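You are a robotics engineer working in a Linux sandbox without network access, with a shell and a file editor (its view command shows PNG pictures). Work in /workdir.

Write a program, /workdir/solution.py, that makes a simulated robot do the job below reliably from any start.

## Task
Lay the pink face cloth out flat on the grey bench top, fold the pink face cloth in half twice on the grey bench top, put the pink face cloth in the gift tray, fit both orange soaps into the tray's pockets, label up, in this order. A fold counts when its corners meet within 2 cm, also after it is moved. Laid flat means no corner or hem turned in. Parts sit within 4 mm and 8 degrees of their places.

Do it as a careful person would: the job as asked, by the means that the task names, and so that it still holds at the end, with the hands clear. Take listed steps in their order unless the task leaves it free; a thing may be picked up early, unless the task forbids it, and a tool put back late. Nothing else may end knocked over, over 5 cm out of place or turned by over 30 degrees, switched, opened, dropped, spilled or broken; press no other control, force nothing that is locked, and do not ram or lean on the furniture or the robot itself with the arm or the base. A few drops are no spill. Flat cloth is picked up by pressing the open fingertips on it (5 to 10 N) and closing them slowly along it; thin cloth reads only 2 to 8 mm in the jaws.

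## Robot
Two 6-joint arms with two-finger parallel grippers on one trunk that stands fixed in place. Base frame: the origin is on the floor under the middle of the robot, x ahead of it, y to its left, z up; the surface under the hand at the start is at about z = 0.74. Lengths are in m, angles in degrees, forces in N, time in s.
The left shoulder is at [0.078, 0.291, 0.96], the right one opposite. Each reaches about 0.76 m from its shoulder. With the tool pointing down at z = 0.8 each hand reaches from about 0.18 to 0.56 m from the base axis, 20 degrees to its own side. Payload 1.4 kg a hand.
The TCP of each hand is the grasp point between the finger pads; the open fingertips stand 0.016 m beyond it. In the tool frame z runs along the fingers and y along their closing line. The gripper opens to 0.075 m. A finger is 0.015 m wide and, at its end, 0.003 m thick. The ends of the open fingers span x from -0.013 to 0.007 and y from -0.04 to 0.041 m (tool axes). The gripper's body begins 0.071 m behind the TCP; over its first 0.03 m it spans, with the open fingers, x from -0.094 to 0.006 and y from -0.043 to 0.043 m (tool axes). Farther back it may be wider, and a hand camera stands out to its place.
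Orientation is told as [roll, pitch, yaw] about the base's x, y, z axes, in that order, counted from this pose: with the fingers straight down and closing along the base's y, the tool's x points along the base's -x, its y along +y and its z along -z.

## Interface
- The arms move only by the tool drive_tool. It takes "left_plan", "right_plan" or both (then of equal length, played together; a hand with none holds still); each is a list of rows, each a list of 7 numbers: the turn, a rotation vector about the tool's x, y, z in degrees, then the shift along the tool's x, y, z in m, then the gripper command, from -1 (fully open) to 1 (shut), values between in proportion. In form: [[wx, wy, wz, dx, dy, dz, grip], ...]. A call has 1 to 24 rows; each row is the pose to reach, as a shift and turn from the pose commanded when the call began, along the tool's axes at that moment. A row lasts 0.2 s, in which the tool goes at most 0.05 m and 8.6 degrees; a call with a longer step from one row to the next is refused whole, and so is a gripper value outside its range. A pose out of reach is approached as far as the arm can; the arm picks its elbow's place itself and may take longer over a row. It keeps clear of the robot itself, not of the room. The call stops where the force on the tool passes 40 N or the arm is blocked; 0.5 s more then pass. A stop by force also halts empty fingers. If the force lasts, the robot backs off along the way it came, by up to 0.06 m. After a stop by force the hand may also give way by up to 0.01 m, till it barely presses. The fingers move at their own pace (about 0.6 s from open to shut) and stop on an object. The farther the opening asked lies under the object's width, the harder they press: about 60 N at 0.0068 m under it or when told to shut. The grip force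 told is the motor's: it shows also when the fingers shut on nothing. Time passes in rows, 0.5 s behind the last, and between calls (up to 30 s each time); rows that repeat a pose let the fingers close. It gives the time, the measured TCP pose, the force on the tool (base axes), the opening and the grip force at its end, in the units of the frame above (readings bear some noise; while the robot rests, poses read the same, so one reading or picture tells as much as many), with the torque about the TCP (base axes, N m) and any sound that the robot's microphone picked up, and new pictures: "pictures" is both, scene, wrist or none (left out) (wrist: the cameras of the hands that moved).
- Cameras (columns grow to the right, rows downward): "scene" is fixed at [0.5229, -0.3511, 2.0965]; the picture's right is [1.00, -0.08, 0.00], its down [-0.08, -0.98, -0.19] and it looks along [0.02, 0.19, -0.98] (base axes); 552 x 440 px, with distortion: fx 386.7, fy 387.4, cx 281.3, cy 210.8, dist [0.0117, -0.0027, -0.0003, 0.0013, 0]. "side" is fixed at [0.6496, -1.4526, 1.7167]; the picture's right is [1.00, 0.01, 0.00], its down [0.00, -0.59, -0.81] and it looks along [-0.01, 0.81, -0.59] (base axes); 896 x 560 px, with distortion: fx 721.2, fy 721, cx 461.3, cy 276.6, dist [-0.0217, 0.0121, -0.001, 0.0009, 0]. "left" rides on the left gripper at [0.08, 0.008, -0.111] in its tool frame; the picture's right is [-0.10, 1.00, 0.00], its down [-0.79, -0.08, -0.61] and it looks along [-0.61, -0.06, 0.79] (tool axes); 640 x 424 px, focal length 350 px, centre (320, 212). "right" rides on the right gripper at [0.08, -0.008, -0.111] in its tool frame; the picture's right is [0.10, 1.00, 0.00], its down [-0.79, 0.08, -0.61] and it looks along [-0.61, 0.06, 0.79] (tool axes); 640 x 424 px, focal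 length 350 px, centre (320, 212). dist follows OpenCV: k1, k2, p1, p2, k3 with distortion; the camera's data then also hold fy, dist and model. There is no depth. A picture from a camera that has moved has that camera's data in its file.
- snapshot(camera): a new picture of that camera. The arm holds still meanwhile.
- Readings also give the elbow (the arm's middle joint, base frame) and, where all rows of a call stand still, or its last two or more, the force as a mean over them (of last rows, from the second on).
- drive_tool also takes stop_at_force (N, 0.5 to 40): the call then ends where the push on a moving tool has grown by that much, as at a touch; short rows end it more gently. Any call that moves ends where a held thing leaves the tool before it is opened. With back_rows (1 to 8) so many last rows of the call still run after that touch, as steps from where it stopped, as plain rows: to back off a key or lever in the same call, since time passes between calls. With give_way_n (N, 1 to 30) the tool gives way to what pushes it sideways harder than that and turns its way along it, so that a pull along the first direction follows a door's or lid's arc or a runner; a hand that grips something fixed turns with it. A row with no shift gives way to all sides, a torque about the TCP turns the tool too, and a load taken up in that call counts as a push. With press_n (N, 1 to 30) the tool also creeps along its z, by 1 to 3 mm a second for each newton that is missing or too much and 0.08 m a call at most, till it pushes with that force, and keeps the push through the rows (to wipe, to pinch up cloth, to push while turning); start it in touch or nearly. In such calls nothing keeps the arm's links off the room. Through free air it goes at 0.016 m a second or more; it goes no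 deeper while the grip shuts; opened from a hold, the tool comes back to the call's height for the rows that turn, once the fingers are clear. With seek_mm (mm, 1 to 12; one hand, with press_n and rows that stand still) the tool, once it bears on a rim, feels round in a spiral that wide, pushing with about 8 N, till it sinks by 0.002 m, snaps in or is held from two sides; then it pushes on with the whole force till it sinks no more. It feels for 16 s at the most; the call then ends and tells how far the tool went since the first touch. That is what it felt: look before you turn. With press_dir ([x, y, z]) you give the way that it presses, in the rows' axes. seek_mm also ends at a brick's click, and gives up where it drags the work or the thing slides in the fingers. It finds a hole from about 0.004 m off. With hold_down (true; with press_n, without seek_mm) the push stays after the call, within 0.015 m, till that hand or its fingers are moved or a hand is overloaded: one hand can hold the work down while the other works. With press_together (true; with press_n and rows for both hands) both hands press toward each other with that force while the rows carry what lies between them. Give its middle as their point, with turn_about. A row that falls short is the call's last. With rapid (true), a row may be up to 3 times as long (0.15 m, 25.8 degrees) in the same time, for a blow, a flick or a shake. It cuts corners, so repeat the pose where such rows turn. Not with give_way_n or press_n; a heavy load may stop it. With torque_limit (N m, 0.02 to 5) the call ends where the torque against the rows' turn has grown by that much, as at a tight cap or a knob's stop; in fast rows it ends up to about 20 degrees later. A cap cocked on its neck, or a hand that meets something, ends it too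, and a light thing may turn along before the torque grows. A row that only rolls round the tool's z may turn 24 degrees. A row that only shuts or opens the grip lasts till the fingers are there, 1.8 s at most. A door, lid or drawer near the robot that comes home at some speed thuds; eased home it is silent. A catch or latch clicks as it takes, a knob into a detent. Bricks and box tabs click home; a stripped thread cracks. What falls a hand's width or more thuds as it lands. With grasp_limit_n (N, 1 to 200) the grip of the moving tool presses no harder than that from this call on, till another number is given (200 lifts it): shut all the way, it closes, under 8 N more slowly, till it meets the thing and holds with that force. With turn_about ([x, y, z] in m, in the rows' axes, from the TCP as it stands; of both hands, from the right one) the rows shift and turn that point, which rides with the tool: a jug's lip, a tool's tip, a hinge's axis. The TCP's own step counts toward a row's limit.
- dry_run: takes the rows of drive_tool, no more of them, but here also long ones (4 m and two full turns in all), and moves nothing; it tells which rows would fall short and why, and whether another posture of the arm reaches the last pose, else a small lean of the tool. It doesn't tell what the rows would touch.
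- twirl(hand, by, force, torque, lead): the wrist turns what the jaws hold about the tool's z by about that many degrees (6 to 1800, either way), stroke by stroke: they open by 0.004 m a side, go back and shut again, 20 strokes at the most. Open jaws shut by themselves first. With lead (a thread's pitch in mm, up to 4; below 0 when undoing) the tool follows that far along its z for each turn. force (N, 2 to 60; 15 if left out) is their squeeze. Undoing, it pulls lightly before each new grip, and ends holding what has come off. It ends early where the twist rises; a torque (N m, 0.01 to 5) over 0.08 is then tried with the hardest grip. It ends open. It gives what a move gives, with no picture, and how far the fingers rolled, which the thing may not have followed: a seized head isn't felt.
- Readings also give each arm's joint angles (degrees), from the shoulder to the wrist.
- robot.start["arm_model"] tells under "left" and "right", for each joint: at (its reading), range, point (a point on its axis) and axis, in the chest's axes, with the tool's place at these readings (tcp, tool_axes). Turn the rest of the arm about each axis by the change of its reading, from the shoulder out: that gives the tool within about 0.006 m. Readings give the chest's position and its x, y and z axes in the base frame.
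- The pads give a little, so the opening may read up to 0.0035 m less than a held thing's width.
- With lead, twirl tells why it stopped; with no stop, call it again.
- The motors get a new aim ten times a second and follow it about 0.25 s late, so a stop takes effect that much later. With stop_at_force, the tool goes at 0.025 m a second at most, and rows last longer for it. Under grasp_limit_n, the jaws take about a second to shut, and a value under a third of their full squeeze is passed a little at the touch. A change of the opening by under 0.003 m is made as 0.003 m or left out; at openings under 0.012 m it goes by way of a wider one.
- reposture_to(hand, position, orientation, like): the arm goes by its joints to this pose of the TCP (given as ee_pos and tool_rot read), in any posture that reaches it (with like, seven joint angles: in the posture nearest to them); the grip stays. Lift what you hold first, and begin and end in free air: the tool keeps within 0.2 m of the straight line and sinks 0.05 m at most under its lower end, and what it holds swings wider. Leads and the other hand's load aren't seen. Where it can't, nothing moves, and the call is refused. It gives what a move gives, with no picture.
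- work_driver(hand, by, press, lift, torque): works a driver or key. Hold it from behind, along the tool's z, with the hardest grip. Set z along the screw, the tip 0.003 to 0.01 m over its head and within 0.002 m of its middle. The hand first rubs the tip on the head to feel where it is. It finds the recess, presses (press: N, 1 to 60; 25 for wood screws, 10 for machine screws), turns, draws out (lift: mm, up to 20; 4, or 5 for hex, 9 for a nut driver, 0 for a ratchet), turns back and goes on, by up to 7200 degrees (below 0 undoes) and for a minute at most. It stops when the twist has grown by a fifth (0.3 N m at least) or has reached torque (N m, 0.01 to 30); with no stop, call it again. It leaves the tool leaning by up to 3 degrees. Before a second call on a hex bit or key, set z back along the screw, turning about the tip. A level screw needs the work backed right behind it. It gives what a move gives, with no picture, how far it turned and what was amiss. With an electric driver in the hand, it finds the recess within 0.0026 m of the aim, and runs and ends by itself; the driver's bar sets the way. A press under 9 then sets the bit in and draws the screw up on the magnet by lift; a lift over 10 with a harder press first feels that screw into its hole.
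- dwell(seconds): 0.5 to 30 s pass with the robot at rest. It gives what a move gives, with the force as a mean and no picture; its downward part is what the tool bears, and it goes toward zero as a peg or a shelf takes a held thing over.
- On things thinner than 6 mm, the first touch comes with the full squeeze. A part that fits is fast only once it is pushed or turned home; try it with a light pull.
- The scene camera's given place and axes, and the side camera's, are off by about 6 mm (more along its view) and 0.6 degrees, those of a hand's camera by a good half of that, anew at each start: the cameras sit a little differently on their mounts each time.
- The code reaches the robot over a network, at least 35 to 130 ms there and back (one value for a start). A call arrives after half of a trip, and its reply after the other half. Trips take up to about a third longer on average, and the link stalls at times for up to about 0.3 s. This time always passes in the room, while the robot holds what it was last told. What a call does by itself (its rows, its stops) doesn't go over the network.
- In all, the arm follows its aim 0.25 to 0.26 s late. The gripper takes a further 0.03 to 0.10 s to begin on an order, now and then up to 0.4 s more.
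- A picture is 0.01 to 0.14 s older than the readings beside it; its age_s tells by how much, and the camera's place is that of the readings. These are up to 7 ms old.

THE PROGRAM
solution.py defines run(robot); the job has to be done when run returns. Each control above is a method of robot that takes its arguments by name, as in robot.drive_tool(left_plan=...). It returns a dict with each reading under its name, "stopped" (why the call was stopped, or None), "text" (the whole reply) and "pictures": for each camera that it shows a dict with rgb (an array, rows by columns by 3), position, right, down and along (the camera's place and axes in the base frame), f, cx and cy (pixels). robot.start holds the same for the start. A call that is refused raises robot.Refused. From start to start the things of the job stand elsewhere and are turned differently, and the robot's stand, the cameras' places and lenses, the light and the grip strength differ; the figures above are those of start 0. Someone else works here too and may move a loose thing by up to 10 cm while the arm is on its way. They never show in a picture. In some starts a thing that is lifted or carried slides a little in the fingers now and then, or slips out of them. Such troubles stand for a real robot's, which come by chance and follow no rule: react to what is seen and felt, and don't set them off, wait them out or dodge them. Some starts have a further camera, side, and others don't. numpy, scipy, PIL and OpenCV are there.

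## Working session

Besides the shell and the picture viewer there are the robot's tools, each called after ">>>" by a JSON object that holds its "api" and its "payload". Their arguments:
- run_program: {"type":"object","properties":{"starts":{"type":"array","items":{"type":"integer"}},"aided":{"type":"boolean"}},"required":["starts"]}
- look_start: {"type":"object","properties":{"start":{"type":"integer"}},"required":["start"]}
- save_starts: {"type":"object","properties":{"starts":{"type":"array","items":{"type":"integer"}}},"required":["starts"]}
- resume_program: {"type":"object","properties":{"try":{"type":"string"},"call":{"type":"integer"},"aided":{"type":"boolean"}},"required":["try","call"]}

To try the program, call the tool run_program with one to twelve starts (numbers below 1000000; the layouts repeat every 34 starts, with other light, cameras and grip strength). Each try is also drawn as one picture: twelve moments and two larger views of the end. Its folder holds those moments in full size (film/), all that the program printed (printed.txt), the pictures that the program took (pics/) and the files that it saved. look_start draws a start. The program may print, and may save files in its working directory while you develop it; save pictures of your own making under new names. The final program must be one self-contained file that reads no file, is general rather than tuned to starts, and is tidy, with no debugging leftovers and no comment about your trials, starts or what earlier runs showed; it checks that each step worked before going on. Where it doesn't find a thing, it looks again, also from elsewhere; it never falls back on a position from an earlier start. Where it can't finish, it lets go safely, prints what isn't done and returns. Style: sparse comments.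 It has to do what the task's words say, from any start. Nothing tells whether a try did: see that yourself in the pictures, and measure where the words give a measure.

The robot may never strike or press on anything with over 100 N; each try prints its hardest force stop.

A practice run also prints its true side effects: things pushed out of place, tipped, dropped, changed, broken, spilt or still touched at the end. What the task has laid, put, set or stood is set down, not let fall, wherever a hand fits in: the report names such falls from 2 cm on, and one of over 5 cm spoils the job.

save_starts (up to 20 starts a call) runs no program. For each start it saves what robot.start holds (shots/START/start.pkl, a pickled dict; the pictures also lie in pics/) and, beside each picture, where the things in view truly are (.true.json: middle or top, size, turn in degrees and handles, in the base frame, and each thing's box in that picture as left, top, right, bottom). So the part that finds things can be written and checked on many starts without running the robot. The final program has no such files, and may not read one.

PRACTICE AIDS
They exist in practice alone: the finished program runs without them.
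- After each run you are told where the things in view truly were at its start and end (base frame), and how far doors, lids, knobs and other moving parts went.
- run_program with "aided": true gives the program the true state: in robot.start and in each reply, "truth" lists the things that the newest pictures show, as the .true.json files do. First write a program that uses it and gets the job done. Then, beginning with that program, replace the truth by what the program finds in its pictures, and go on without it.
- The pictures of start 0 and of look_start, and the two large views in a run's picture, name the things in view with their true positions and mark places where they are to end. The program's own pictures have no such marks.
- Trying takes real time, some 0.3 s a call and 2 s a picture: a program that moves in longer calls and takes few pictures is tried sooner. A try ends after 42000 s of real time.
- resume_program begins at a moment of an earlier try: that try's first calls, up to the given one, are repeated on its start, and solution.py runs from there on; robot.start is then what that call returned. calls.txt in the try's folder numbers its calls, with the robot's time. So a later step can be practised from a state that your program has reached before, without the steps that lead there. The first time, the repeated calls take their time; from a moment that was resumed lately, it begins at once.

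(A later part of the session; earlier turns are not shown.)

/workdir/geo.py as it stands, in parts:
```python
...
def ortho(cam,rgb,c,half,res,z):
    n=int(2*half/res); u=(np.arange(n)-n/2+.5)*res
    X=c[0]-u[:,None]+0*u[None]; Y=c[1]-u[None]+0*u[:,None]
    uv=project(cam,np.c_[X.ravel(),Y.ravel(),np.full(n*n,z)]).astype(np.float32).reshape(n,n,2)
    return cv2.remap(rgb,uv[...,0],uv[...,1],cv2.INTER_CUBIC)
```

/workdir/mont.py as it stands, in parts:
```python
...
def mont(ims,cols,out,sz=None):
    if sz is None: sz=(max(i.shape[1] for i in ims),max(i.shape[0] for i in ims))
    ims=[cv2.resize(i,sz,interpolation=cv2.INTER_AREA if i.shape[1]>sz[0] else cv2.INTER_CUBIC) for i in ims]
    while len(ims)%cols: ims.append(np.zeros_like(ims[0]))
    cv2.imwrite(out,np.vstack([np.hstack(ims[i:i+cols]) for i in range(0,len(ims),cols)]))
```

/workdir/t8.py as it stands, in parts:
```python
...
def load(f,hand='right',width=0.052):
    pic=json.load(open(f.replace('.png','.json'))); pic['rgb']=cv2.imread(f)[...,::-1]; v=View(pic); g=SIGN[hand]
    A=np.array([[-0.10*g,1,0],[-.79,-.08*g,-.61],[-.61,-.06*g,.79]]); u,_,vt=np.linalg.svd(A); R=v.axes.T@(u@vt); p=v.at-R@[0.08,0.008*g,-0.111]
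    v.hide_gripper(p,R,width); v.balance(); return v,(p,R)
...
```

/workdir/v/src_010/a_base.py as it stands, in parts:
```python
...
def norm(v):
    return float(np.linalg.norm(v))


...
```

View /workdir/v/m0.png

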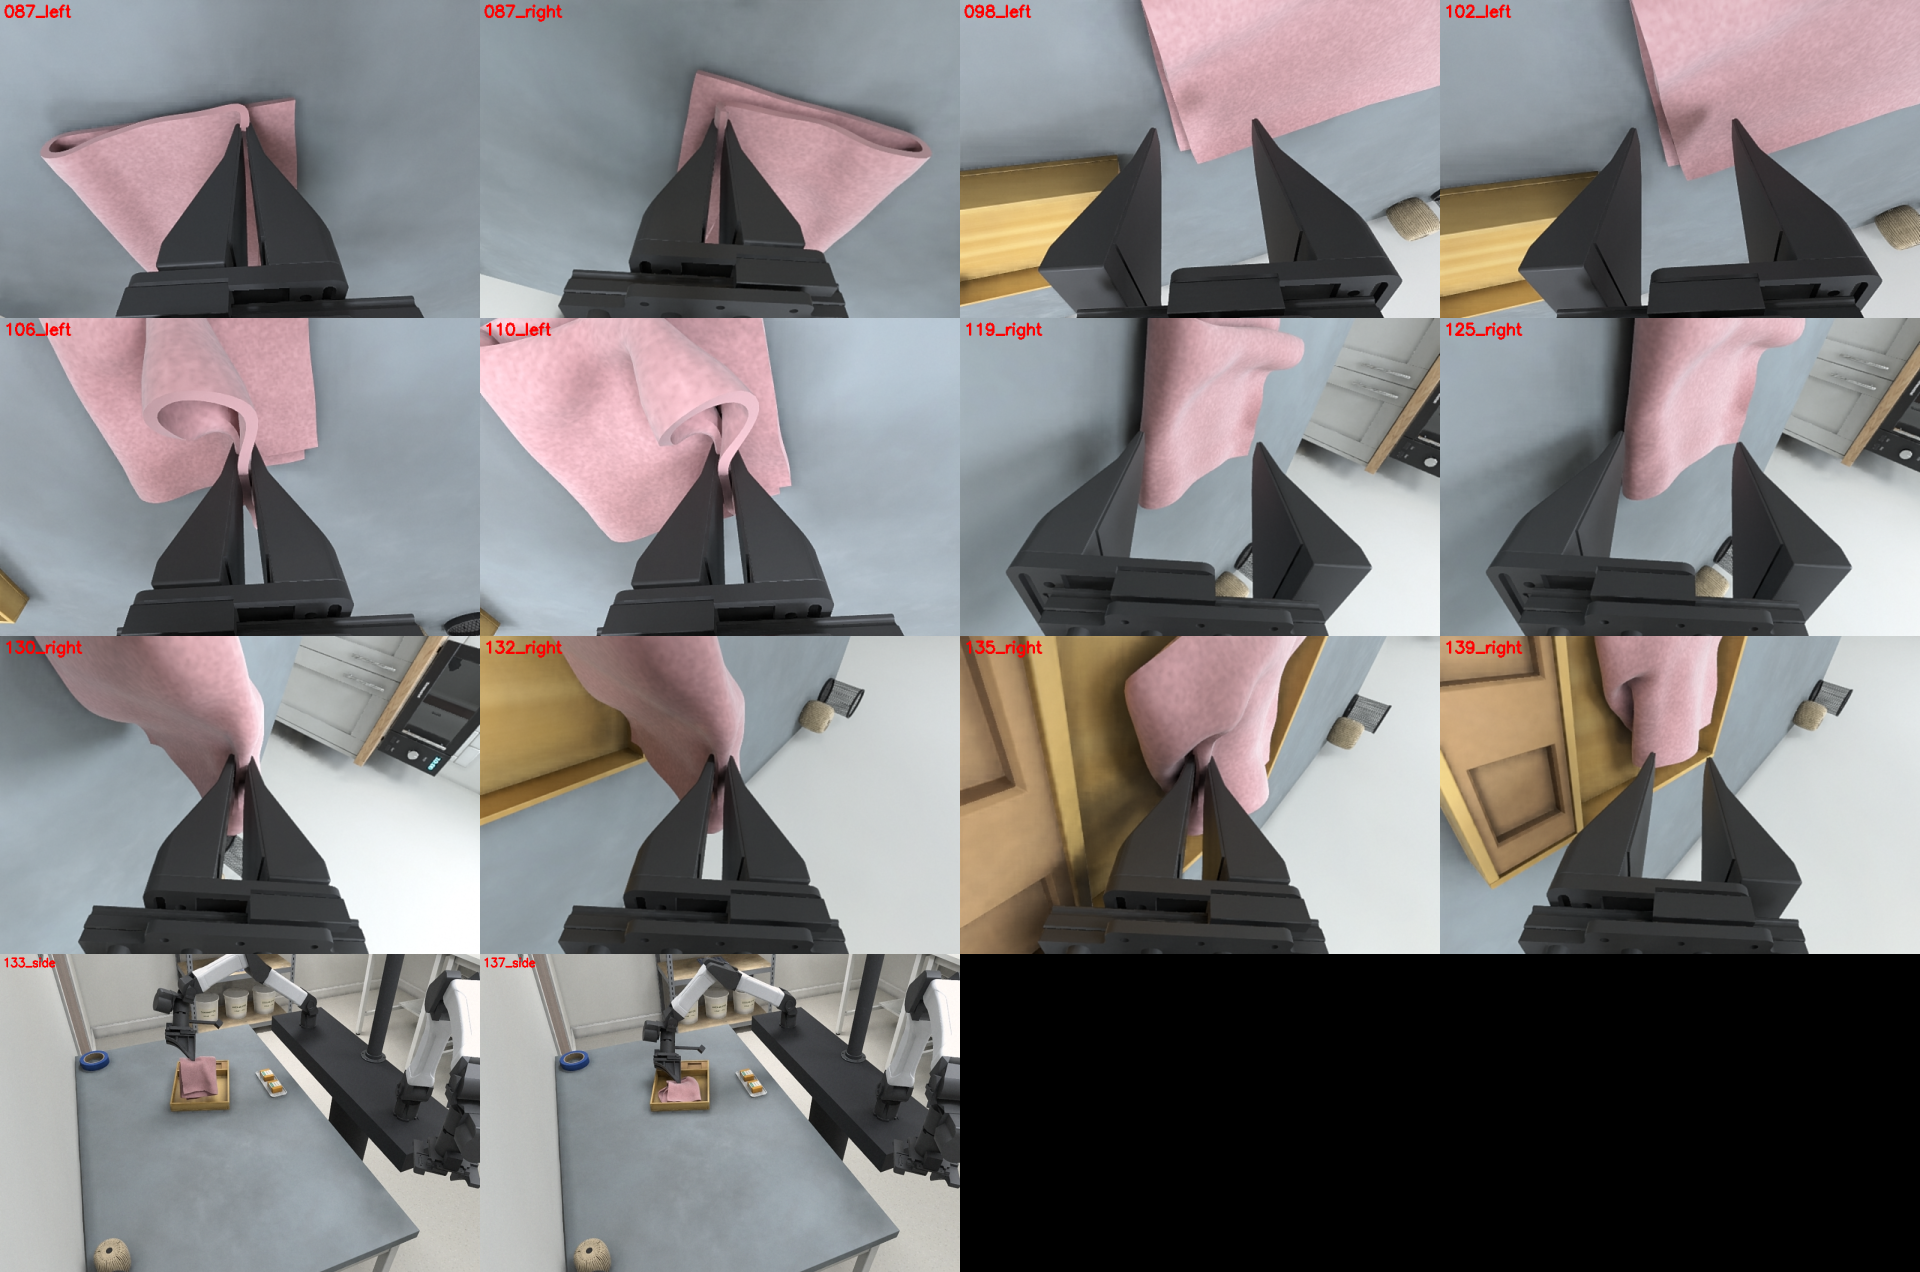

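```bash
cd /workdir; cat geo.py mont.py; cat > pk.py <<'E'
# packets in the scene pictures with true corners: python3 pk.py run cols maxarea radius
import sys,glob,cv2,json,re,numpy as np
from mont import mont
from geo import *
run=sys.argv[1]; cols=int(sys.argv[2]); lo,hi=eval(sys.argv[3]); r=float(sys.argv[4]); px=int(sys.argv[5]) if len(sys.argv)>5 else 300
ims=[]
for d in sorted(glob.glob('runs/'+run+'*/'),key=lambda s:int(re.findall(r'start(\d+)',s)[0])):
    n=re.findall(r'start(\d+)',d)[0]
    cam=json.load(open(d+'pics/000_scene.json')); last=None
    for f in sorted(glob.glob(d+'pics/*_scene.png'))[1:]:
        t=glob.glob(f[:-4]+'.true.json')
        print(f,t); break
    break
E
python3 pk.py 014 8 "(0,0.33)" 0.11; ls runs/014_start5; cat runs/014_start5/calls.txt | sed -n 112,120p | cut -c1-200; cat runs/014_start5/pics/116_scene.json
```

```text
import numpy as np, cv2
def project(cam,P):
    P=np.atleast_2d(P)-np.array(cam['position'])
    R=np.array([cam['right'],cam['down'],cam['along']])
    c=P@R.T; x=c[:,0]/c[:,2]; y=c[:,1]/c[:,2]
    d=cam.get('dist')
    if d is not None:
        k1,k2,p1,p2,k3=d; r2=x*x+y*y; g=1+k1*r2+k2*r2*r2+k3*r2**3
        x,y=x*g+2*p1*x*y+p2*(r2+2*x*x), y*g+p1*(r2+2*y*y)+2*p2*x*y
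    return np.c_[cam['f']*x+cam['cx'],cam.get('fy',cam['f'])*y+cam['cy']]
def ortho(cam,rgb,c,half,res,z):
    n=int(2*half/res); u=(np.arange(n)-n/2+.5)*res
    X=c[0]-u[:,None]+0*u[None]; Y=c[1]-u[None]+0*u[:,None]
    uv=project(cam,np.c_[X.ravel(),Y.ravel(),np.full(n*n,z)]).astype(np.float32).reshape(n,n,2)
    return cv2.remap(rgb,uv[...,0],uv[...,1],cv2.INTER_CUBIC)
import cv2,numpy as np,sys
def mont(ims,cols,out,sz=None):
    if sz is None: sz=(max(i.shape[1] for i in ims),max(i.shape[0] for i in ims))
    ims=[cv2.resize(i,sz,interpolation=cv2.INTER_AREA if i.shape[1]>sz[0] else cv2.INTER_CUBIC) for i in ims]
    while len(ims)%cols: ims.append(np.zeros_like(ims[0]))
    cv2.imwrite(out,np.vstack([np.hstack(ims[i:i+cols]) for i in range(0,len(ims),cols)]))
runs/014_start2/pics/003_scene.png []
calls.txt
film
film.png
log.txt
pics
printed.txt
solution.py
112 161.0 s snapshot
113 161.9 s dry_run
114 165.8 s drive_tool
115 165.9 s snapshot
116 165.9 s dry_run
117 168.7 s drive_tool
118 170.3 s drive_tool
119 171.0 s drive_tool
120 171.1 s dry_run
{"position": [0.4034, -0.0348, 2.1077], "right": [0.319, -0.9477, 0.0], "down": [-0.9436, -0.3176, -0.0936], "along": [0.0887, 0.0299, -0.9956], "f": 419.0, "cx": 281.3, "cy": 210.8, "fy": 419.7, "dist": [0.0117, -0.0027, -0.0003, 0.0013, 0], "model": "radial", "age_s": 0.041}
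```

```bash
cd /workdir; cat > pk.py <<'E'
# packets in the scene pictures with true corners: python3 pk.py run cols "(lo,hi)" radius px
import sys,glob,cv2,json,re,numpy as np
from mont import mont
from geo import *
run=sys.argv[1]; cols=int(sys.argv[2]); lo,hi=eval(sys.argv[3]); r=float(sys.argv[4]); px=int(sys.argv[5]) if len(sys.argv)>5 else 300
ims=[]
for d in sorted(glob.glob('runs/'+run+'*/'),key=lambda s:int(re.findall(r'start(\d+)',s)[0])):
    n=re.findall(r'start(\d+)',d)[0]
    cam=json.load(open(d+'pics/000_scene.json')); last=None
    calls=[l.split() for l in open(d+'calls.txt')]
    looks=re.findall(r'LOOK t=(\d+)/\d+ area=([\d.]+).*?oc=(\[\[.*?\]\])',open(d+'log.txt').read())
    fs=sorted(glob.glob(d+'pics/*_scene.png'))[1:]
    for (t,a,oc),f in zip(looks,fs):
        oc=np.array(eval(oc))
        if not lo<float(a)<hi or (last is not None and abs(oc-last).max()<0.003): continue
        last=oc
        G={}
        im=cv2.imread(f); c=oc[:,:2].mean(0); big=ortho(cam,im,c,0.15,0.001,0.755).astype(float)
        m=(big[...,2]>1.15*big[...,1])&(big[...,1]-big[...,0]<0.4*(big[...,2]-big[...,1])+5); ys,xs=np.nonzero(m)
        if len(ys): c=c-np.array([ys.mean()-150,xs.mean()-150])*0.001
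        I=ortho(cam,im,c,r,2*r/px,0.755)
        for k,p in enumerate(oc):
            q=(int(px/2-(p[1]-c[1])/r*px/2),int(px/2-(p[0]-c[0])/r*px/2)); cv2.circle(I,q,2,(255,0,0) if p[2]<0.762 else (0,160,0),-1)
        cv2.putText(I,n+':'+f.split('/')[-1][:3]+' '+str(round(1000*max(np.linalg.norm(a[:2]-b[:2]) for a in oc for b in oc))),(5,20),0,0.6,(0,0,255),2); ims.append(I)
mont(ims,cols,'v/m0.png'); print(len(ims))
E
python3 pk.py 014 6 "(0,0.33)" 0.12 310
```

```text
18
```

View /workdir/v/m0.png

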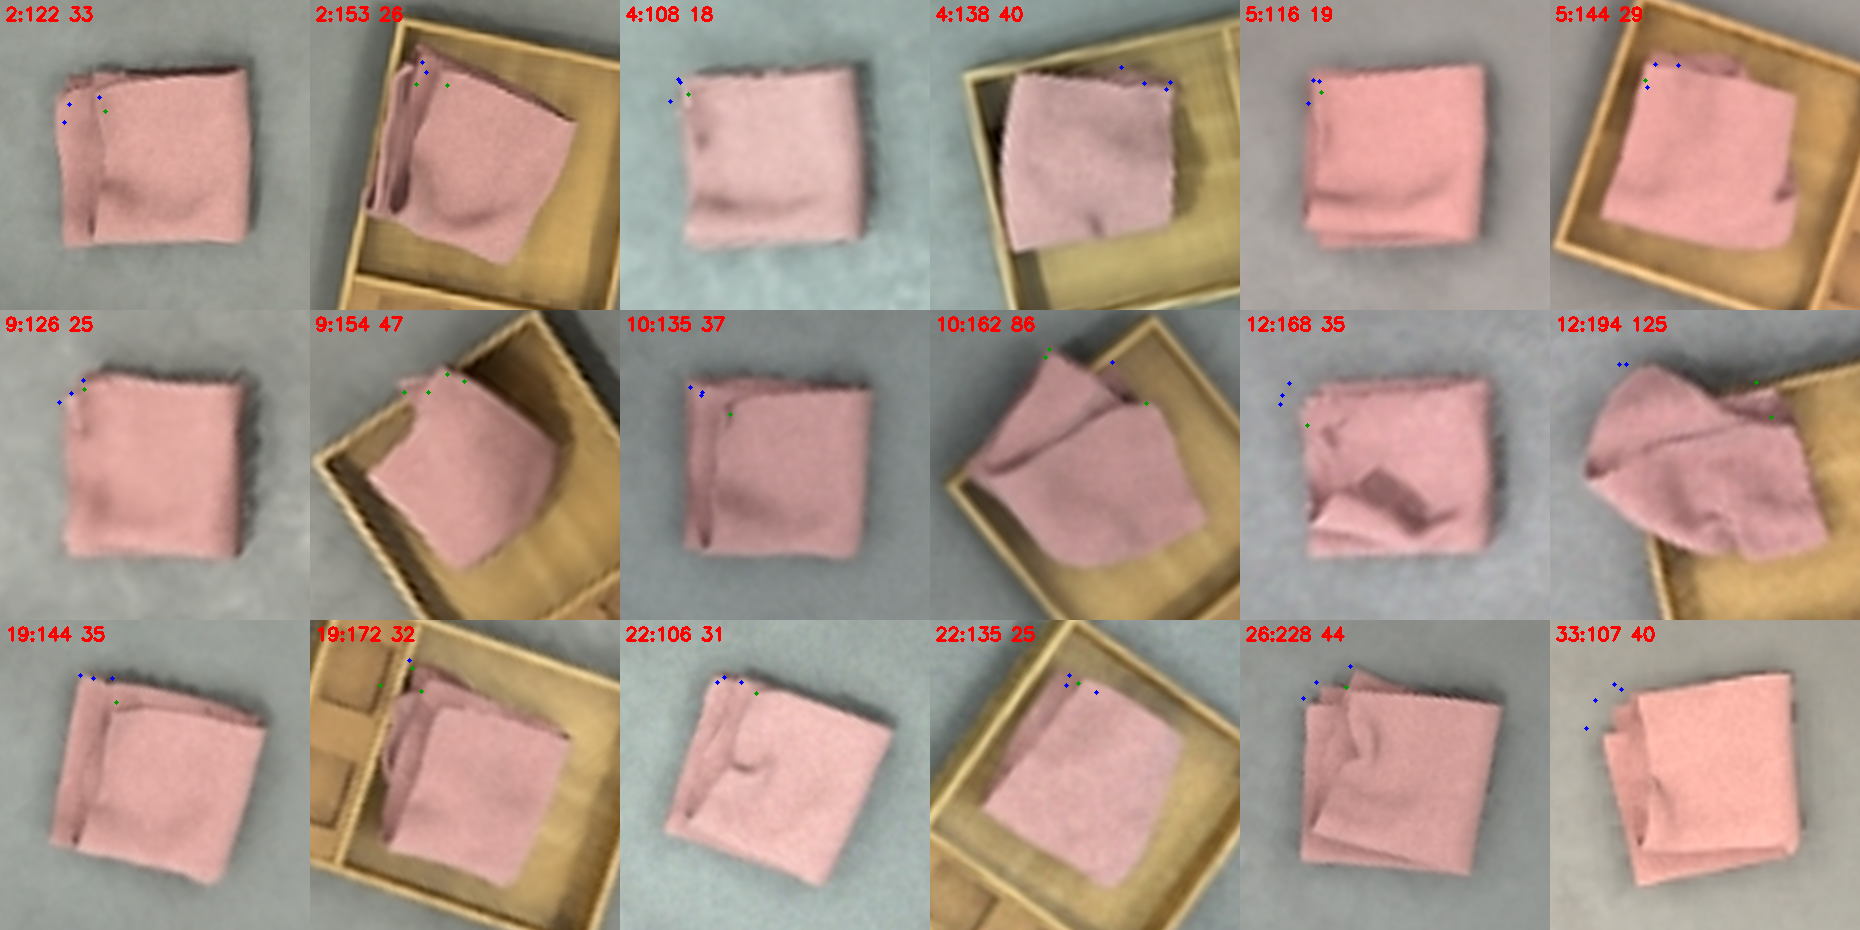

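```bash
cd /workdir; for n in 2 12 19 22 26 5 9 10 4 33; do echo == $n; sed -n '/^FOLD2/,/^GAPS fold2/p' runs/014_start$n/log.txt | grep -v "carry\|FOLD\|LOOK" | sed 's/F=\[[^]]*\]//' | cut -c1-130; done
cat > f2.py <<'E'
import sys,glob,cv2,re
from mont import mont
ims=[]
for n in sys.argv[2:]:
    d=f'runs/{sys.argv[1]}_start{n}/'; looks=re.findall(r'LOOK t=(\d+)/\d+ area=([\d.]+)',open(d+'log.txt').read()); fs=sorted(glob.glob(d+'pics/*_scene.png'))[1:]
    k=[i for i,(t,a) in enumerate(looks) if i and float(a)<0.33 and float(looks[i-1][1])>0.45][0]
    ws=[f for f in sorted(glob.glob(d+'pics/*_left.png')) if fs[k-1]<f<fs[k]]
    for f in (ws[-3],ws[-1]):
        im=cv2.imread(f); cv2.putText(im,n+':'+f.split('/')[-1][:3],(5,30),0,1,(0,0,255),2); ims.append(im)
mont(ims,4,'v/m0.png',(480,318))
E
python3 f2.py 014 2 12 19 22 26 5 9 10 4 33
```

```text
== 2
  sight left [ 7. -1.] [-22. -21.] 0.93
  sight left [-1.  3.] [-15. -22.] 0.92
  touch   t=138 l p=[ 0.413 -0.008  0.765] e=[-2.2  0.2  3.4] rot=[ 14. -16.   2.]  w=0.0499 ff=0.0
  pinch   t=142 l p=[0.415 0.004 0.761] e=[  1.5 -12.1   4.1] rot=[ 11. -17.   3.]  w=0.0046 ff=32.8
  sight left [0. 2.] [-16. -19.] 0.94
  placed  t=149 l p=[0.413 0.231 0.775] e=[-0.6 -1.6  0. ] rot=[-0.  0.  2.]  w=0.0045 ff=31.5
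GAPS fold2 1-0:[-14, 5] 2-3:[11, 4] 0-3:[7, 28] 1-2:[-18, 28] z [7, 20, 13, 29] max 33
== 12
  sight left [ 9. -3.] [ 2. 19.] 0.94
  sight left [4. 1.] [11. 16.] 0.94
  touch   t=203 l p=[0.463 0.041 0.764] e=[0.2 1.  2.5] rot=[ 13. -12.   3.]  w=0.0496 ff=0.0
  pinch   t=207 l p=[0.464 0.059 0.763] e=[ 3.8 -6.2  5.4] rot=[ 12. -13.   4.]  w=0.0066 ff=22.5
  sight left [-11. -14.] [15. 17.] 0.94
  placed  t=216 l p=[0.441 0.266 0.773] e=[-4.   0.5 -1.7] rot=[0. 1. 4.]  w=0.0065 ff=21.8
GAPS fold2 1-0:[-9, 6] 2-3:[17, 20] 0-3:[33, 13] 1-2:[7, -1] z [4, 9, 17, 33] max 35
== 19
  sight left [2. 1.] [ 1. -2.] 0.93
  sight left [0. 1.] [ 3. -1.] 0.91
  touch   t=167 l p=[0.404 0.002 0.763] e=[-0.6  1.2  0.7] rot=[ 13.  -8. -10.]  w=0.0499 ff=0.0
  pinch   t=171 l p=[0.408 0.013 0.76 ] e=[ -1.  -12.1   2.2] rot=[ 11.  -9. -10.]  w=0.0042 ff=54.4
  sight left [-3.  3.] [3. 0.] 0.98
  placed  t=179 l p=[0.454 0.241 0.774] e=[ 2.6  0.  -0.5] rot=[  0.  -1. -10.]  w=0.004 ff=53.4
GAPS fold2 1-0:[-16, -21] 2-3:[2, -25] 0-3:[-1, -10] 1-2:[-18, -6] z [3, 38, 21, 6] max 35
== 22
  sight left [ 0. -5.] [-4. -8.] 0.97
  sight left [ 1. -1.] [ -4. -13.] 0.97
  touch   t=109 l p=[0.415 0.005 0.768] e=[ 1.6 -2.6  5.5] rot=[ 12.  -5. -16.]  w=0.05 ff=0.0
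  pinch   t=113 l p=[0.418 0.019 0.762] e=[ -2.1 -11.2   4.1] rot=[ 11.  -4. -16.]  w=0.0049 ff=14.4
  regrip  t=115 l p=[0.418 0.023 0.761] e=[-2.1 -7.4  3.3] rot=[ 12.  -4. -16.]  w=0.004 ff=58.2
  sight left [5. 5.] [ -3. -14.] 0.96
  placed  t=123 l p=[0.489 0.233 0.775] e=[-0.4 -0.5 -0.1] rot=[ -0.   0. -16.]  w=0.0038 ff=57.7
GAPS fold2 1-0:[-8, -27] 2-3:[4, -18] 0-3:[5, -4] 1-2:[-6, -14] z [3, 32, 21, 13] max 31
== 26
  sight left [-7. -1.] [4. 3.] 0.9
  sight left [-6. -2.] [-3.  2.] 0.89
  touch   t=314 l p=[0.456 0.005 0.763] e=[0.3 0.6 2.5] rot=[ 13. -24.   3.]  w=0.05 ff=0.1
  pinch   t=317 l p=[0.459 0.019 0.761] e=[  4.7 -10.1   4.4] rot=[ 11. -25.   3.]  w=0.0041 ff=53.0
  sight left [13. -6.] [-9. -0.] 0.96
  placed  t=325 l p=[0.474 0.24  0.776] e=[0.4 0.6 0.9] rot=[0. 0. 3.]  w=0.0037 ff=53.0
GAPS fold2 1-0:[12, -11] 2-3:[-16, 4] 0-3:[-22, 38] 1-2:[6, 23] z [13, 3, 22, 7] max 44
== 5
  sight left [ 7. -4.] [-10.  15.] 0.92
  sight left [3. 0.] [-3. 11.] 0.9
  touch   t=122 l p=[0.456 0.019 0.763] e=[2.4 4.9 1.6] rot=[ 14. -17.  -3.]  w=0.0496 ff=0.1
  pinch   t=126 l p=[0.462 0.031 0.759] e=[ 7.3 -7.   1.8] rot=[ 12. -18.  -3.]  w=0.0063 ff=26.9
  sight left [-16. -10.] [ 0. 11.] 0.93
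  placed  t=132 l p=[0.465 0.245 0.775] e=[0.2 0.7 0.1] rot=[-0.  0. -2.]  w=0.0053 ff=56.0
GAPS fold2 1-0:[-17, 9] 2-3:[9, 6] 0-3:[8, 2] 1-2:[-18, 5] z [3, 7, 12, 30] max 19
== 9
  sight left [-2. -8.] [-3. -1.] 0.97
  sight left [1. 2.] [-5. -9.] 0.97
  touch   t=147 l p=[0.462 0.113 0.761] e=[-0.   0.3 -1.3] rot=[13. -4. -0.]  w=0.0499 ff=0.1
  pinch   t=151 l p=[0.465 0.132 0.759] e=[ 2.4 -5.   1. ] rot=[12. -4. -1.]  w=0.0045 ff=51.9
  sight left [3. 2.] [-4. -7.] 0.94
  placed  t=158 l p=[0.478 0.355 0.776] e=[1.1 0.1 0.8] rot=[ 0.  0. -0.]  w=0.0045 ff=52.2
GAPS fold2 1-0:[-7, 9] 2-3:[7, 1] 0-3:[-3, 10] 1-2:[-17, 19] z [3, 8, 16, 29] max 25
== 10
  sight left [19.  3.] [ -3. -12.] 0.9
  sight left [4. 1.] [16. -9.] 0.89
  touch   t=155 l p=[0.502 0.005 0.764] e=[-1.2  0.2  4.6] rot=[ 13. -28.  -1.]  w=0.05 ff=0.0
  pinch   t=158 l p=[0.504 0.017 0.763] e=[  0.3 -12.    7.1] rot=[ 11. -29.  -0.]  w=0.0045 ff=50.8
  sight left [-17.  -9.] [20. -8.] 0.97
  placed  t=167 l p=[0.502 0.233 0.775] e=[-0.9 -1.9 -0.1] rot=[0. 1. 1.]  w=0.0043 ff=51.0
GAPS fold2 1-0:[4, 9] 2-3:[15, 23] 0-3:[17, 22] 1-2:[6, 8] z [3, 10, 18, 37] max 37
== 4
  sight left [ 9. -1.] [-5.  5.] 0.93
  sight left [ 1. -2.] [4. 4.] 0.91
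  touch   t=109 l p=[0.504 0.018 0.765] e=[ 1.1 -0.8  5.2] rot=[ 13. -28.   5.]  w=0.0498 ff=0.1
  pinch   t=113 l p=[0.506 0.027 0.765] e=[  4.7 -15.6   8.9] rot=[ 10. -30.   5.]  w=0.005 ff=53.3
  sight left [ -1. -15.] [5. 2.] 0.97
  placed  t=122 l p=[0.497 0.246 0.777] e=[1.5 0.9 1.8] rot=[ 0. -0.  5.]  w=0.0045 ff=53.0
GAPS fold2 1-0:[-14, 9] 2-3:[12, 7] 0-3:[10, 5] 1-2:[-17, 7] z [4, 14, 19, 31] max 18
== 33
  sight left [3. 2.] [ 4. 15.] 0.92
  sight left [1. 1.] [ 7. 17.] 0.88
  touch   t=110 l p=[0.507 0.031 0.762] e=[ 0.  -2.1  2.7] rot=[ 13. -28.   6.]  w=0.0499 ff=0.0
  pinch   t=114 l p=[0.505 0.044 0.76 ] e=[  0.2 -13.1   4.6] rot=[ 11. -29.   6.]  w=0.0044 ff=52.0
  sight left [-5. -9.] [ 8. 18.] 0.95
  placed  t=121 l p=[0.497 0.262 0.775] e=[-0.7 -1.3  0.5] rot=[-0.  0.  8.]  w=0.0042 ff=51.8
GAPS fold2 1-0:[4, 5] 2-3:[-22, 9] 0-3:[7, -21] 1-2:[33, -25] z [18, 6, 12, 6] max 40
```

View /workdir/v/m0.png

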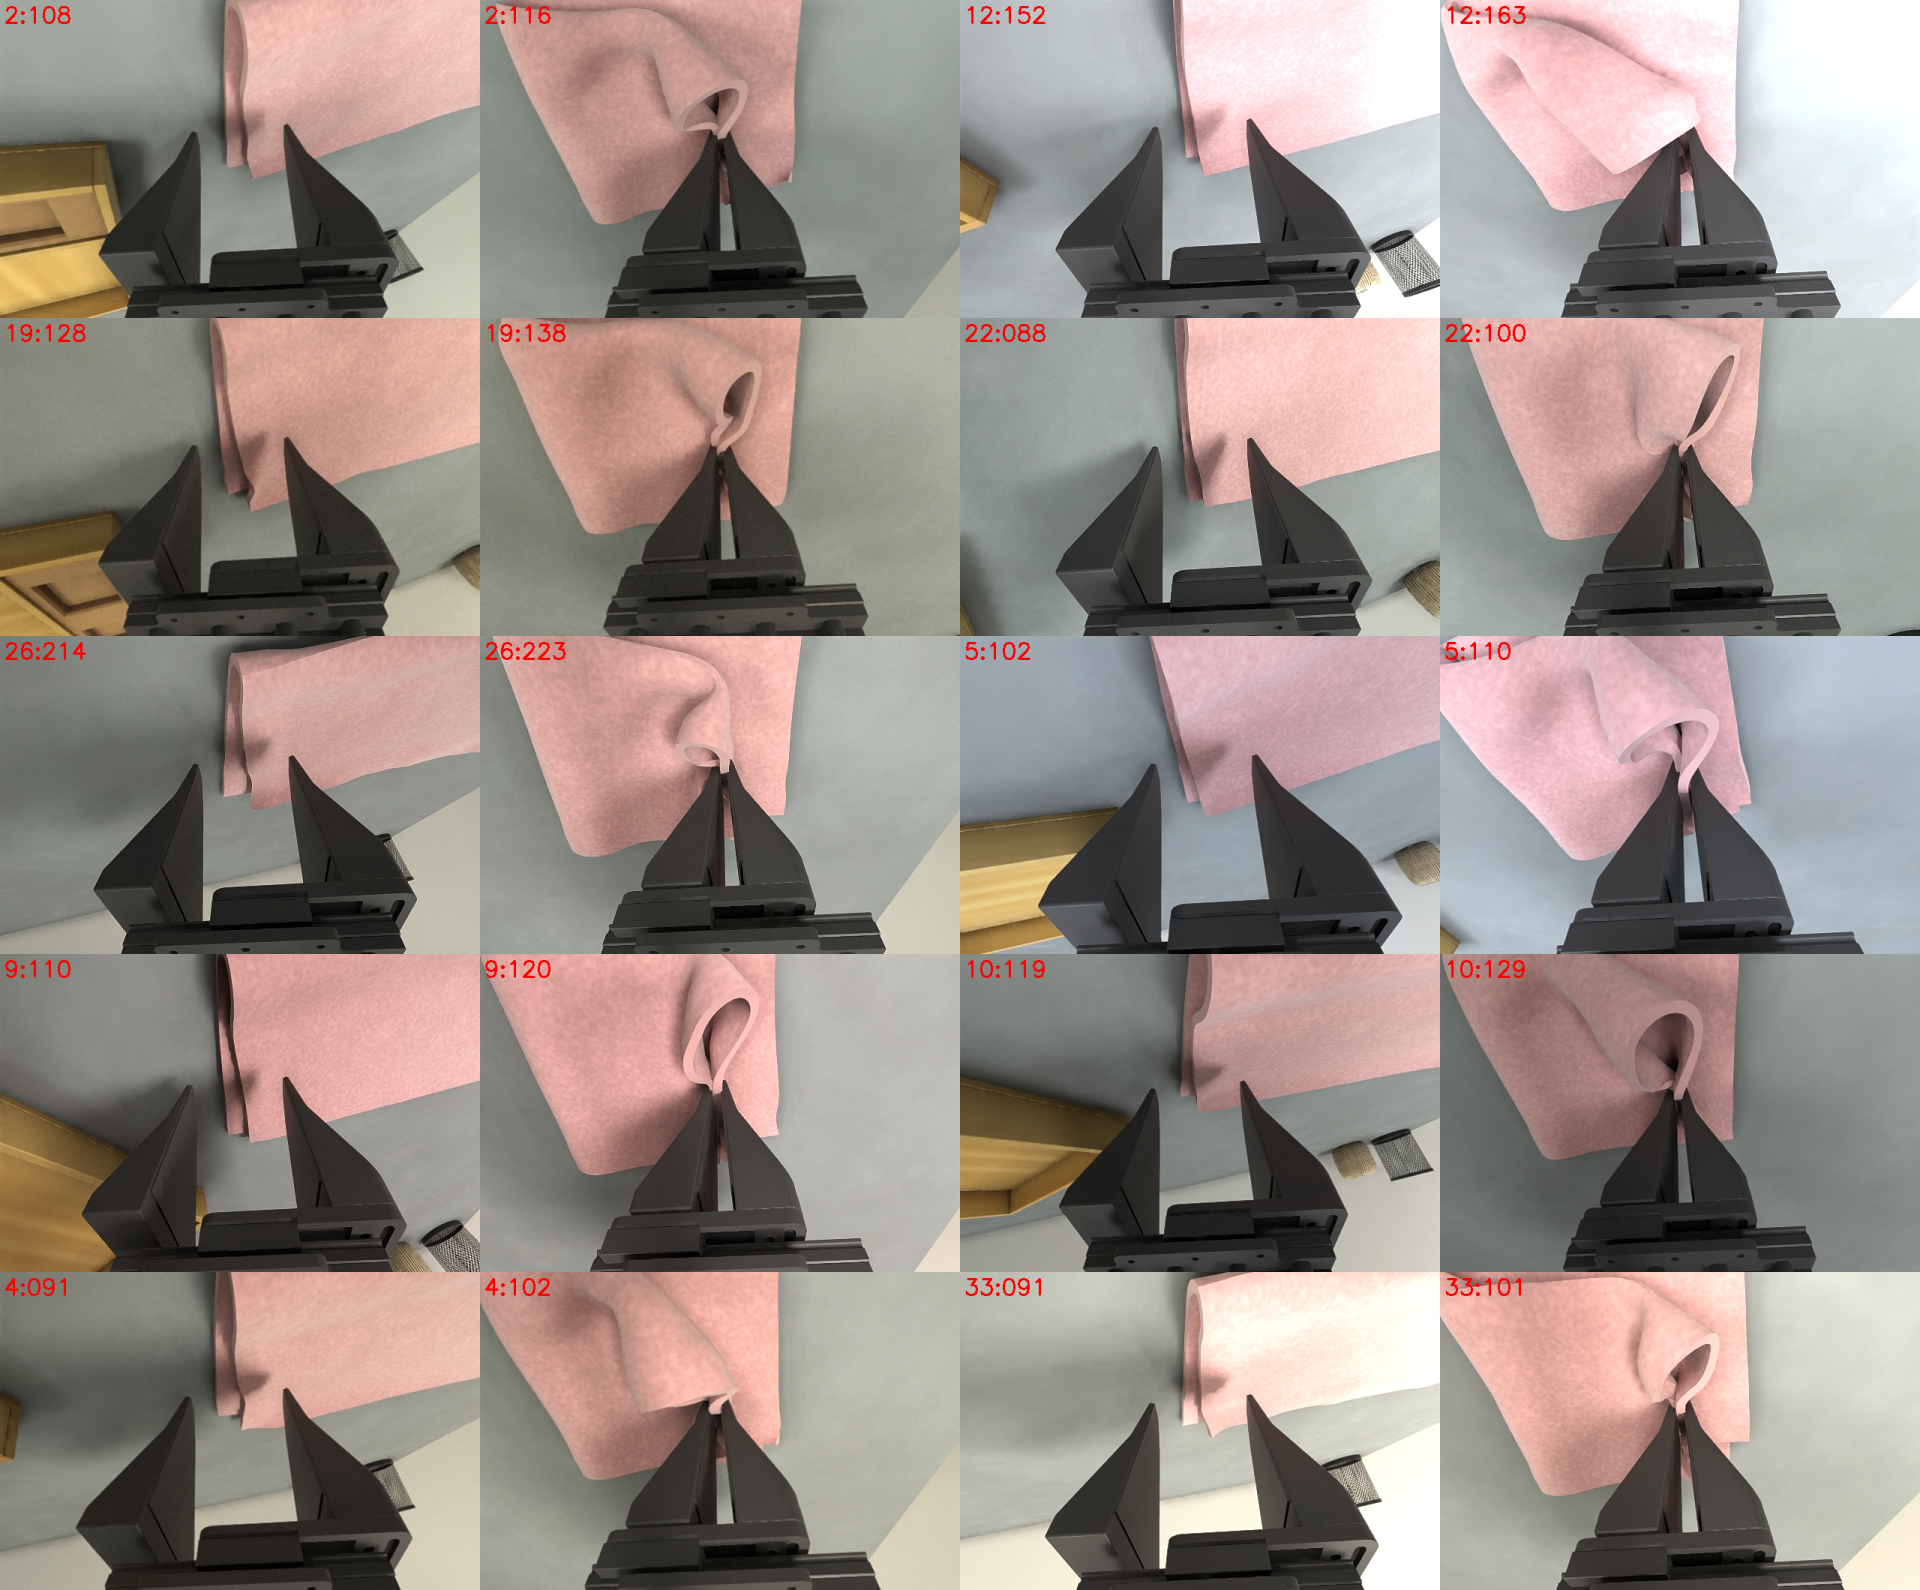

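```bash
cd /workdir; for n in 2 12 19 22 26 5 9 10 4 33; do echo == $n; grep -B1 '^FOLD1' runs/014_start$n/log.txt | head -1 | sed 's/.*top=/top=/'; sed -n '/^FOLD1/,/^GAPS fold1/p' runs/014_start$n/log.txt | grep -v "carry\|FOLD\|LOOK\|touch" | tail -n +5 | sed 's/F=\[[^]]*\]//; s/t=[0-9]* //; s/  */ /g' | cut -c1-110; done
```

```text
== 2
top=0.753 oc=[[0.538, 0.271, 0.753], [0.278, 0.256, 0.746], [0.294, -0.003, 0.744], [0.555, 0.007, 0.743]]
 pinch l p=[0.291 0.232 0.758] e=[-9. 3.1 1.9] rot=[ 5. 1. -87.] w=0.0048 ff=10.2
 pinch r p=[0.311 0.007 0.761] e=[-9. -0.4 5.3] rot=[ -5. -12. 93.] w=0.0035 ff=49.3
 regrip l p=[0.295 0.231 0.757] e=[-5.1 2.9 1.6] rot=[ 6. 1. -87.] w=0.0027 ff=39.3
 sight left [15. 6.] [-22. -21.] 0.97
 sight right [6. 2.] [-17. -5.] 0.98
 sight left [-3. 5.] [ -7. -15.] 0.97
 sight right [-1. 1.] [-11. -3.] 0.98
 placed l p=[0.466 0.257 0.768] e=[ 1.3 -0.3 0.9] rot=[ 0. -2. -87.] w=0.0027 ff=39.2
 placed r p=[0.472 0.028 0.768] e=[-0.5 1.5 1.2] rot=[-6. -7. 92.] w=0.0035 ff=50.2
GAPS fold1 1-0:[-13, 6] 2-3:[5, 16] 0-3:[1, 266] 1-2:[-17, 256] z [8, 19, 16, 3] max 272
== 12
top=0.75 oc=[[0.561, 0.301, 0.745], [0.3, 0.283, 0.747], [0.307, 0.029, 0.747], [0.572, 0.033, 0.743]]
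 pinch l p=[0.315 0.272 0.756] e=[-13.8 0.7 0.5] rot=[ 4. -1. -88.] w=0.0031 ff=52.9
 pinch r p=[0.319 0.046 0.76 ] e=[-8.5 -6.8 4.6] rot=[ -5. -13. 92.] w=0.0044 ff=16.5
 regrip r p=[0.323 0.046 0.76 ] e=[-4.9 -6.2 4.5] rot=[ -6. -13. 92.] w=0.0037 ff=53.0
 sight left [ 3. 10.] [ 2. 19.] 0.97
 sight right [8. 1.] [-10. 26.] 0.97
 sight left [0. 0.] [ 5. 29.] 0.96
 sight right [0. 2.] [-2. 28.] 0.97
 placed l p=[0.475 0.301 0.766] e=[ 0.6 -0.7 -1.4] rot=[ 0. -1. -88.] w=0.0029 ff=52.9
 placed r p=[0.489 0.062 0.766] e=[-1. -0.7 -0. ] rot=[-14. -11. 92.] w=0.0036 ff=52.8
GAPS fold1 1-0:[-9, 6] 2-3:[9, 11] 0-3:[3, 268] 1-2:[-15, 264] z [5, 12, 16, 3] max 275
== 19
top=0.751 oc=[[0.577, 0.237, 0.743], [0.529, -0.025, 0.743], [0.279, 0.01, 0.743], [0.312, 0.269, 0.746]]
 pinch l p=[0.325 0.254 0.755] e=[-8.9 3.2 -1. ] rot=[ 4. 1. -98.] w=0.0042 ff=16.2
 pinch r p=[0.29 0.027 0.759] e=[-8.7 0.6 3.9] rot=[ -6. -12. 82.] w=0.0043 ff=17.3
 regrip l p=[0.331 0.253 0.755] e=[-3.5 2.6 -0.7] rot=[ 5. 1. -98.] w=0.0034 ff=53.9
 regrip r p=[0.295 0.026 0.759] e=[-3.4 0.1 3.8] rot=[ -7. -11. 82.] w=0.0036 ff=52.5
 sight left [-8. 15.] [ 1. -2.] 0.97
 sight right [7. 8.] [-1. 4.] 0.98
 sight left [0. 2.] [-7. 13.] 0.97
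 sight right [ 0. -1.] [ 6. 12.] 0.97
 placed l p=[0.479 0.261 0.77 ] e=[ 1.3 -0.2 2.8] rot=[ 0. -0. -98.] w=0.0034 ff=53.8
 placed r p=[0.46 0.025 0.767] e=[-0.7 2.9 0.7] rot=[-5. -6. 81.] w=0.0034 ff=51.7
GAPS fold1 1-0:[-22, -266] 2-3:[-11, -263] 0-3:[-1, -10] 1-2:[-11, -13] z [3, 5, 17, 9] max 277
== 22
top=0.749 oc=[[0.587, 0.238, 0.745], [0.528, -0.023, 0.743], [0.268, 0.033, 0.746], [0.327, 0.29, 0.743]]
 pinch l p=[0.344 0.266 0.759] e=[-5.3 1.5 2.8] rot=[ 5. -4. -101.] w=0.0036 ff=58.2
 pinch r p=[0.292 0.041 0.76 ] e=[-3. 3.2 3.9] rot=[-6. -4. 79.] w=0.003 ff=58.2
 sight left [13. 4.] [-4. -8.] 0.97
 sight right [2. 4.] [-6. -6.] 0.97
 sight left [-1. 4.] [ 9. -4.] 0.97
 sight right [1. 0.] [-4. -2.] 0.97
 placed l p=[0.534 0.245 0.766] e=[ 2.4 -1.9 -0.8] rot=[ 1. -0. -101.] w=0.0036 ff=58.4
 placed r p=[0.472 0.017 0.767] e=[ 2.7 3.8 -0. ] rot=[-6. -7. 79.] w=0.0029 ff=57.9
 | ["left hand out of reach, approached as far as the arm can: row 1 (row 1: the arm can't take that pose from
 reposture l p=[0.209 0.532 0.918] e=[-1.3 1.8 -8.3] rot=[-0. 0. 54.] w=0.075 ff=0.0
 reposture r p=[ 0.209 -0.532 0.929] e=[-0.5 -1.6 2.7] rot=[ -0. -0. -55.] w=0.0747 ff=0.0
GAPS fold1 1-0:[-24, -266] 2-3:[-15, -261] 0-3:[7, -5] 1-2:[-2, -10] z [5, 4, 11, 17] max 271
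== 26
top=0.749 oc=[[0.289, 0.258, 0.746], [0.556, 0.282, 0.743], [0.574, 0.015, 0.743], [0.313, -0.003, 0.744]]
 pinch l p=[0.303 0.249 0.756] e=[-11.3 1.4 0.2] rot=[ 5. -5. -85.] w=0.0041 ff=11.9
 pinch r p=[0.331 0.043 0.765] e=[-6.1 1.2 9.5] rot=[ -6. -14. 94.] w=0.0052 ff=13.7
 regrip l p=[0.308 0.25 0.756] e=[-5.9 2.3 0.2] rot=[ 6. -5. -85.] w=0.0026 ff=51.5
 regrip r p=[0.334 0.044 0.765] e=[-2.8 2.6 9.9] rot=[ -7. -14. 95.] w=0.0041 ff=53.0
 sight left [7. 2.] [4. 3.] 0.98
 sight right [20. 0.] [ 2. 39.] 0.97
 sight left [-2. 0.] [11. 5.] 0.97
 sight right [-2. -4.] [22. 39.] 0.97
 placed l p=[0.497 0.275 0.767] e=[1.4 0.4 0.3] rot=[ 0. -2. -85.] w=0.0026 ff=51.2
 placed r p=[0.523 0.069 0.773] e=[2.2 4.7 7.8] rot=[-20. -15. 97.] w=0.0041 ff=53.5
GAPS fold1 1-0:[12, -10] 2-3:[-6, -21] 0-3:[-2, 258] 1-2:[16, 268] z [14, 3, 3, 19] max 279
== 5
top=0.75 oc=[[0.553, 0.277, 0.743], [0.287, 0.261, 0.745], [0.302, 0.001, 0.747], [0.564, 0.009, 0.743]]
 pinch l p=[0.305 0.262 0.755] e=[-5. -4.1 -1.1] rot=[ 6. -3. -87.] w=0.0027 ff=18.9
 pinch r p=[0.317 0.014 0.761] e=[-8.7 1.1 5. ] rot=[-5. -2. 93.] w=0.0036 ff=55.5
 regrip l p=[0.307 0.262 0.754] e=[-2.8 -4.2 -1.6] rot=[ 6. -3. -87.] w=0.0023 ff=56.8
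 sight left [ 8. -5.] [-10. 15.] 0.98
 sight right [ -5. -10.] [-7. -1.] 0.95
 sight left [ 2. -3.] [-2. 10.] 0.97
 sight right [0. 1.] [-12. -11.] 0.96
 placed l p=[0.489 0.273 0.766] e=[-0.7 -2.4 -0.7] rot=[ -0. -1. -88.] w=0.0023 ff=56.1
 placed r p=[0.5 0.022 0.766] e=[-0.8 3.5 -0.6] rot=[-10. -7. 94.] w=0.0036 ff=56.3
GAPS fold1 1-0:[-17, 10] 2-3:[9, 10] 0-3:[38, 265] 1-2:[13, 265] z [3, 15, 15, 3] max 275
== 9
top=0.752 oc=[[0.552, 0.376, 0.743], [0.293, 0.363, 0.751], [0.299, 0.111, 0.75], [0.563, 0.107, 0.743]]
 pinch l p=[0.318 0.344 0.759] e=[-5. -0.3 3.6] rot=[ 6. -2. -89.] w=0.0045 ff=14.2
 pinch r p=[0.326 0.116 0.758] e=[-9.1 1.2 2.4] rot=[ -6. -10. 92.] w=0.0045 ff=13.8
 regrip l p=[0.322 0.345 0.759] e=[-1.2 0.1 3.4] rot=[ 7. -2. -89.] w=0.0035 ff=47.9
 regrip r p=[0.328 0.116 0.758] e=[-7.1 1.1 2. ] rot=[ -6. -10. 92.] w=0.0083 ff=7.5
 regrip r p=[0.332 0.114 0.758] e=[-3. -0.4 2.6] rot=[ -7. -10. 92.] w=0.0051 ff=9.7
 sight left [15. 7.] [-3. -1.] 0.96
 sight right [4. 4.] [-4. -4.] 0.97
 sight left [-4. 3.] [12. 6.] 0.96
 sight right [0. 0.] [-0. -0.] 0.97
 placed l p=[0.497 0.376 0.768] e=[ 2.1 -0.8 0.8] rot=[ 0. -0. -89.] w=0.0035 ff=47.9
 placed r p=[0.507 0.128 0.767] e=[0.4 3.4 2.5] rot=[-23. -20. 95.] w=0.0026 ff=52.3
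GAPS fold1 1-0:[-8, 9] 2-3:[9, 14] 0-3:[17, 267] 1-2:[0, 263] z [3, 12, 8, 3] max 277
== 10
top=0.753 oc=[[0.559, 0.271, 0.743], [0.295, 0.258, 0.749], [0.301, 0.003, 0.751], [0.564, 0.003, 0.743]]
 pinch l p=[0.315 0.237 0.757] e=[-10.3 1.2 1.3] rot=[ 5. -1. -88.] w=0.0037 ff=50.6
 pinch r p=[0.32 0.019 0.758] e=[-8.5 -0.2 2.6] rot=[ -6. -13. 91.] w=0.004 ff=51.0
 sight left [-6. 3.] [ -3. -12.] 0.97
 sight right [-5. -2.] [-7. -1.] 0.99
 sight left [-1. 1.] [-9. -9.] 0.97
 sight right [ 0. -2.] [-12. -3.] 0.99
 placed l p=[0.541 0.257 0.767] e=[ 2.8 -2.5 -0.4] rot=[ 0. -0. -89.] w=0.0035 ff=50.9
 placed r p=[0.535 0.024 0.768] e=[1.1 3.8 2. ] rot=[-17. -12. 92.] w=0.0037 ff=51.0
GAPS fold1 1-0:[3, 9] 2-3:[8, 11] 0-3:[10, 267] 1-2:[5, 265] z [3, 13, 14, 3] max 276
== 4
top=0.748 oc=[[0.555, 0.287, 0.744], [0.29, 0.267, 0.745], [0.306, 0.005, 0.743], [0.571, 0.019, 0.743]]
 pinch l p=[0.306 0.256 0.758] e=[-9.2 1.7 2.4] rot=[ 5. -1. -86.] w=0.0043 ff=13.5
 pinch r p=[0.319 0.013 0.755] e=[-9.3 -0.7 -0.8] rot=[-6. -5. 94.] w=0.0035 ff=17.3
 regrip l p=[0.312 0.256 0.759] e=[-2.9 2.1 2.8] rot=[ 6. -1. -86.] w=0.003 ff=52.9
 regrip r p=[0.322 0.015 0.755] e=[-6.2 0.5 -0.7] rot=[-6. -6. 94.] w=0.0027 ff=53.0
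 sight left [-5. 5.] [-5. 5.] 0.98
 sight right [-4. 0.] [-8. 0.] 0.97
 sight left [ 0. -1.] [-10. 10.] 0.98
 sight right [ 1. -2.] [-12. 0.] 0.97
 placed l p=[0.522 0.281 0.769] e=[2.1 0.2 1.6] rot=[ 0. -0. -86.] w=0.0027 ff=53.0
 placed r p=[0.543 0.033 0.766] e=[-0.9 2.1 0.1] rot=[-19. -11. 95.] w=0.0025 ff=53.5
GAPS fold1 1-0:[-15, 9] 2-3:[17, 16] 0-3:[8, 267] 1-2:[-25, 260] z [5, 17, 10, 3] max 276
== 33
top=0.752 oc=[[0.578, 0.027, 0.743], [0.319, 0.013, 0.751], [0.295, 0.274, 0.749], [0.559, 0.294, 0.747]]
 pinch l p=[0.308 0.265 0.756] e=[-10. 0.4 -0.3] rot=[ 5. 1. -86.] w=0.0052 ff=10.7
 pinch r p=[0.331 0.029 0.759] e=[-8. -0.4 3.2] rot=[-6. -7. 94.] w=0.006 ff=7.4
 regrip l p=[0.312 0.265 0.755] e=[-5.6 0.7 -0.5] rot=[ 6. 0. -86.] w=0.0026 ff=48.6
 regrip r p=[0.334 0.029 0.758] e=[-4.3 0.5 2.6] rot=[-7. -8. 94.] w=0.0026 ff=46.6
 sight left [-12. 2.] [ 4. 15.] 0.98
 sight right [-2. -1.] [ 2. 15.] 0.98
 sight left [1. 1.] [-8. 17.] 0.98
 sight right [ 0. -1.] [ 0. 14.] 0.98
 placed l p=[0.519 0.291 0.767] e=[-0.7 -1.3 -0.3] rot=[ 0. -0. -86.] w=0.0026 ff=47.9
 placed r p=[0.556 0.054 0.768] e=[3.2 2.5 2.3] rot=[-23. -14. 95.] w=0.0026 ff=46.3
GAPS fold1 1-0:[-2, 19] 2-3:[-21, 11] 0-3:[8, -268] 1-2:[28, -260] z [3, 19, 13, 7] max 280
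```

```bash
cd /workdir; cat > f1.py <<'E'
import sys,glob,cv2,re
from mont import mont
ims=[]
for n in sys.argv[2:]:
    d=f'runs/{sys.argv[1]}_start{n}/'; looks=re.findall(r'LOOK t=(\d+)/\d+ area=([\d.]+)',open(d+'log.txt').read()); fs=sorted(glob.glob(d+'pics/*_scene.png'))[1:]
    k=[i for i,(t,a) in enumerate(looks) if i and float(a)<0.6 and float(looks[i-1][1])>0.95][0]
    for h in ('left','right'):
        ws=[f for f in sorted(glob.glob(d+f'pics/*_{h}.png')) if fs[k-1]<f<fs[k]]
        for f in (ws[-3],ws[-1]):
            im=cv2.imread(f)[70:330,220:420].copy(); cv2.putText(im,n+':'+f.split('/')[-1][:5],(5,18),0,0.55,(0,0,255),2); ims.append(im)
mont(ims,8,'v/m0.png',(240,312))
E
python3 f1.py 014 2 12 19 22 26 5 9 10 4 33
```

```text
(no output)
```

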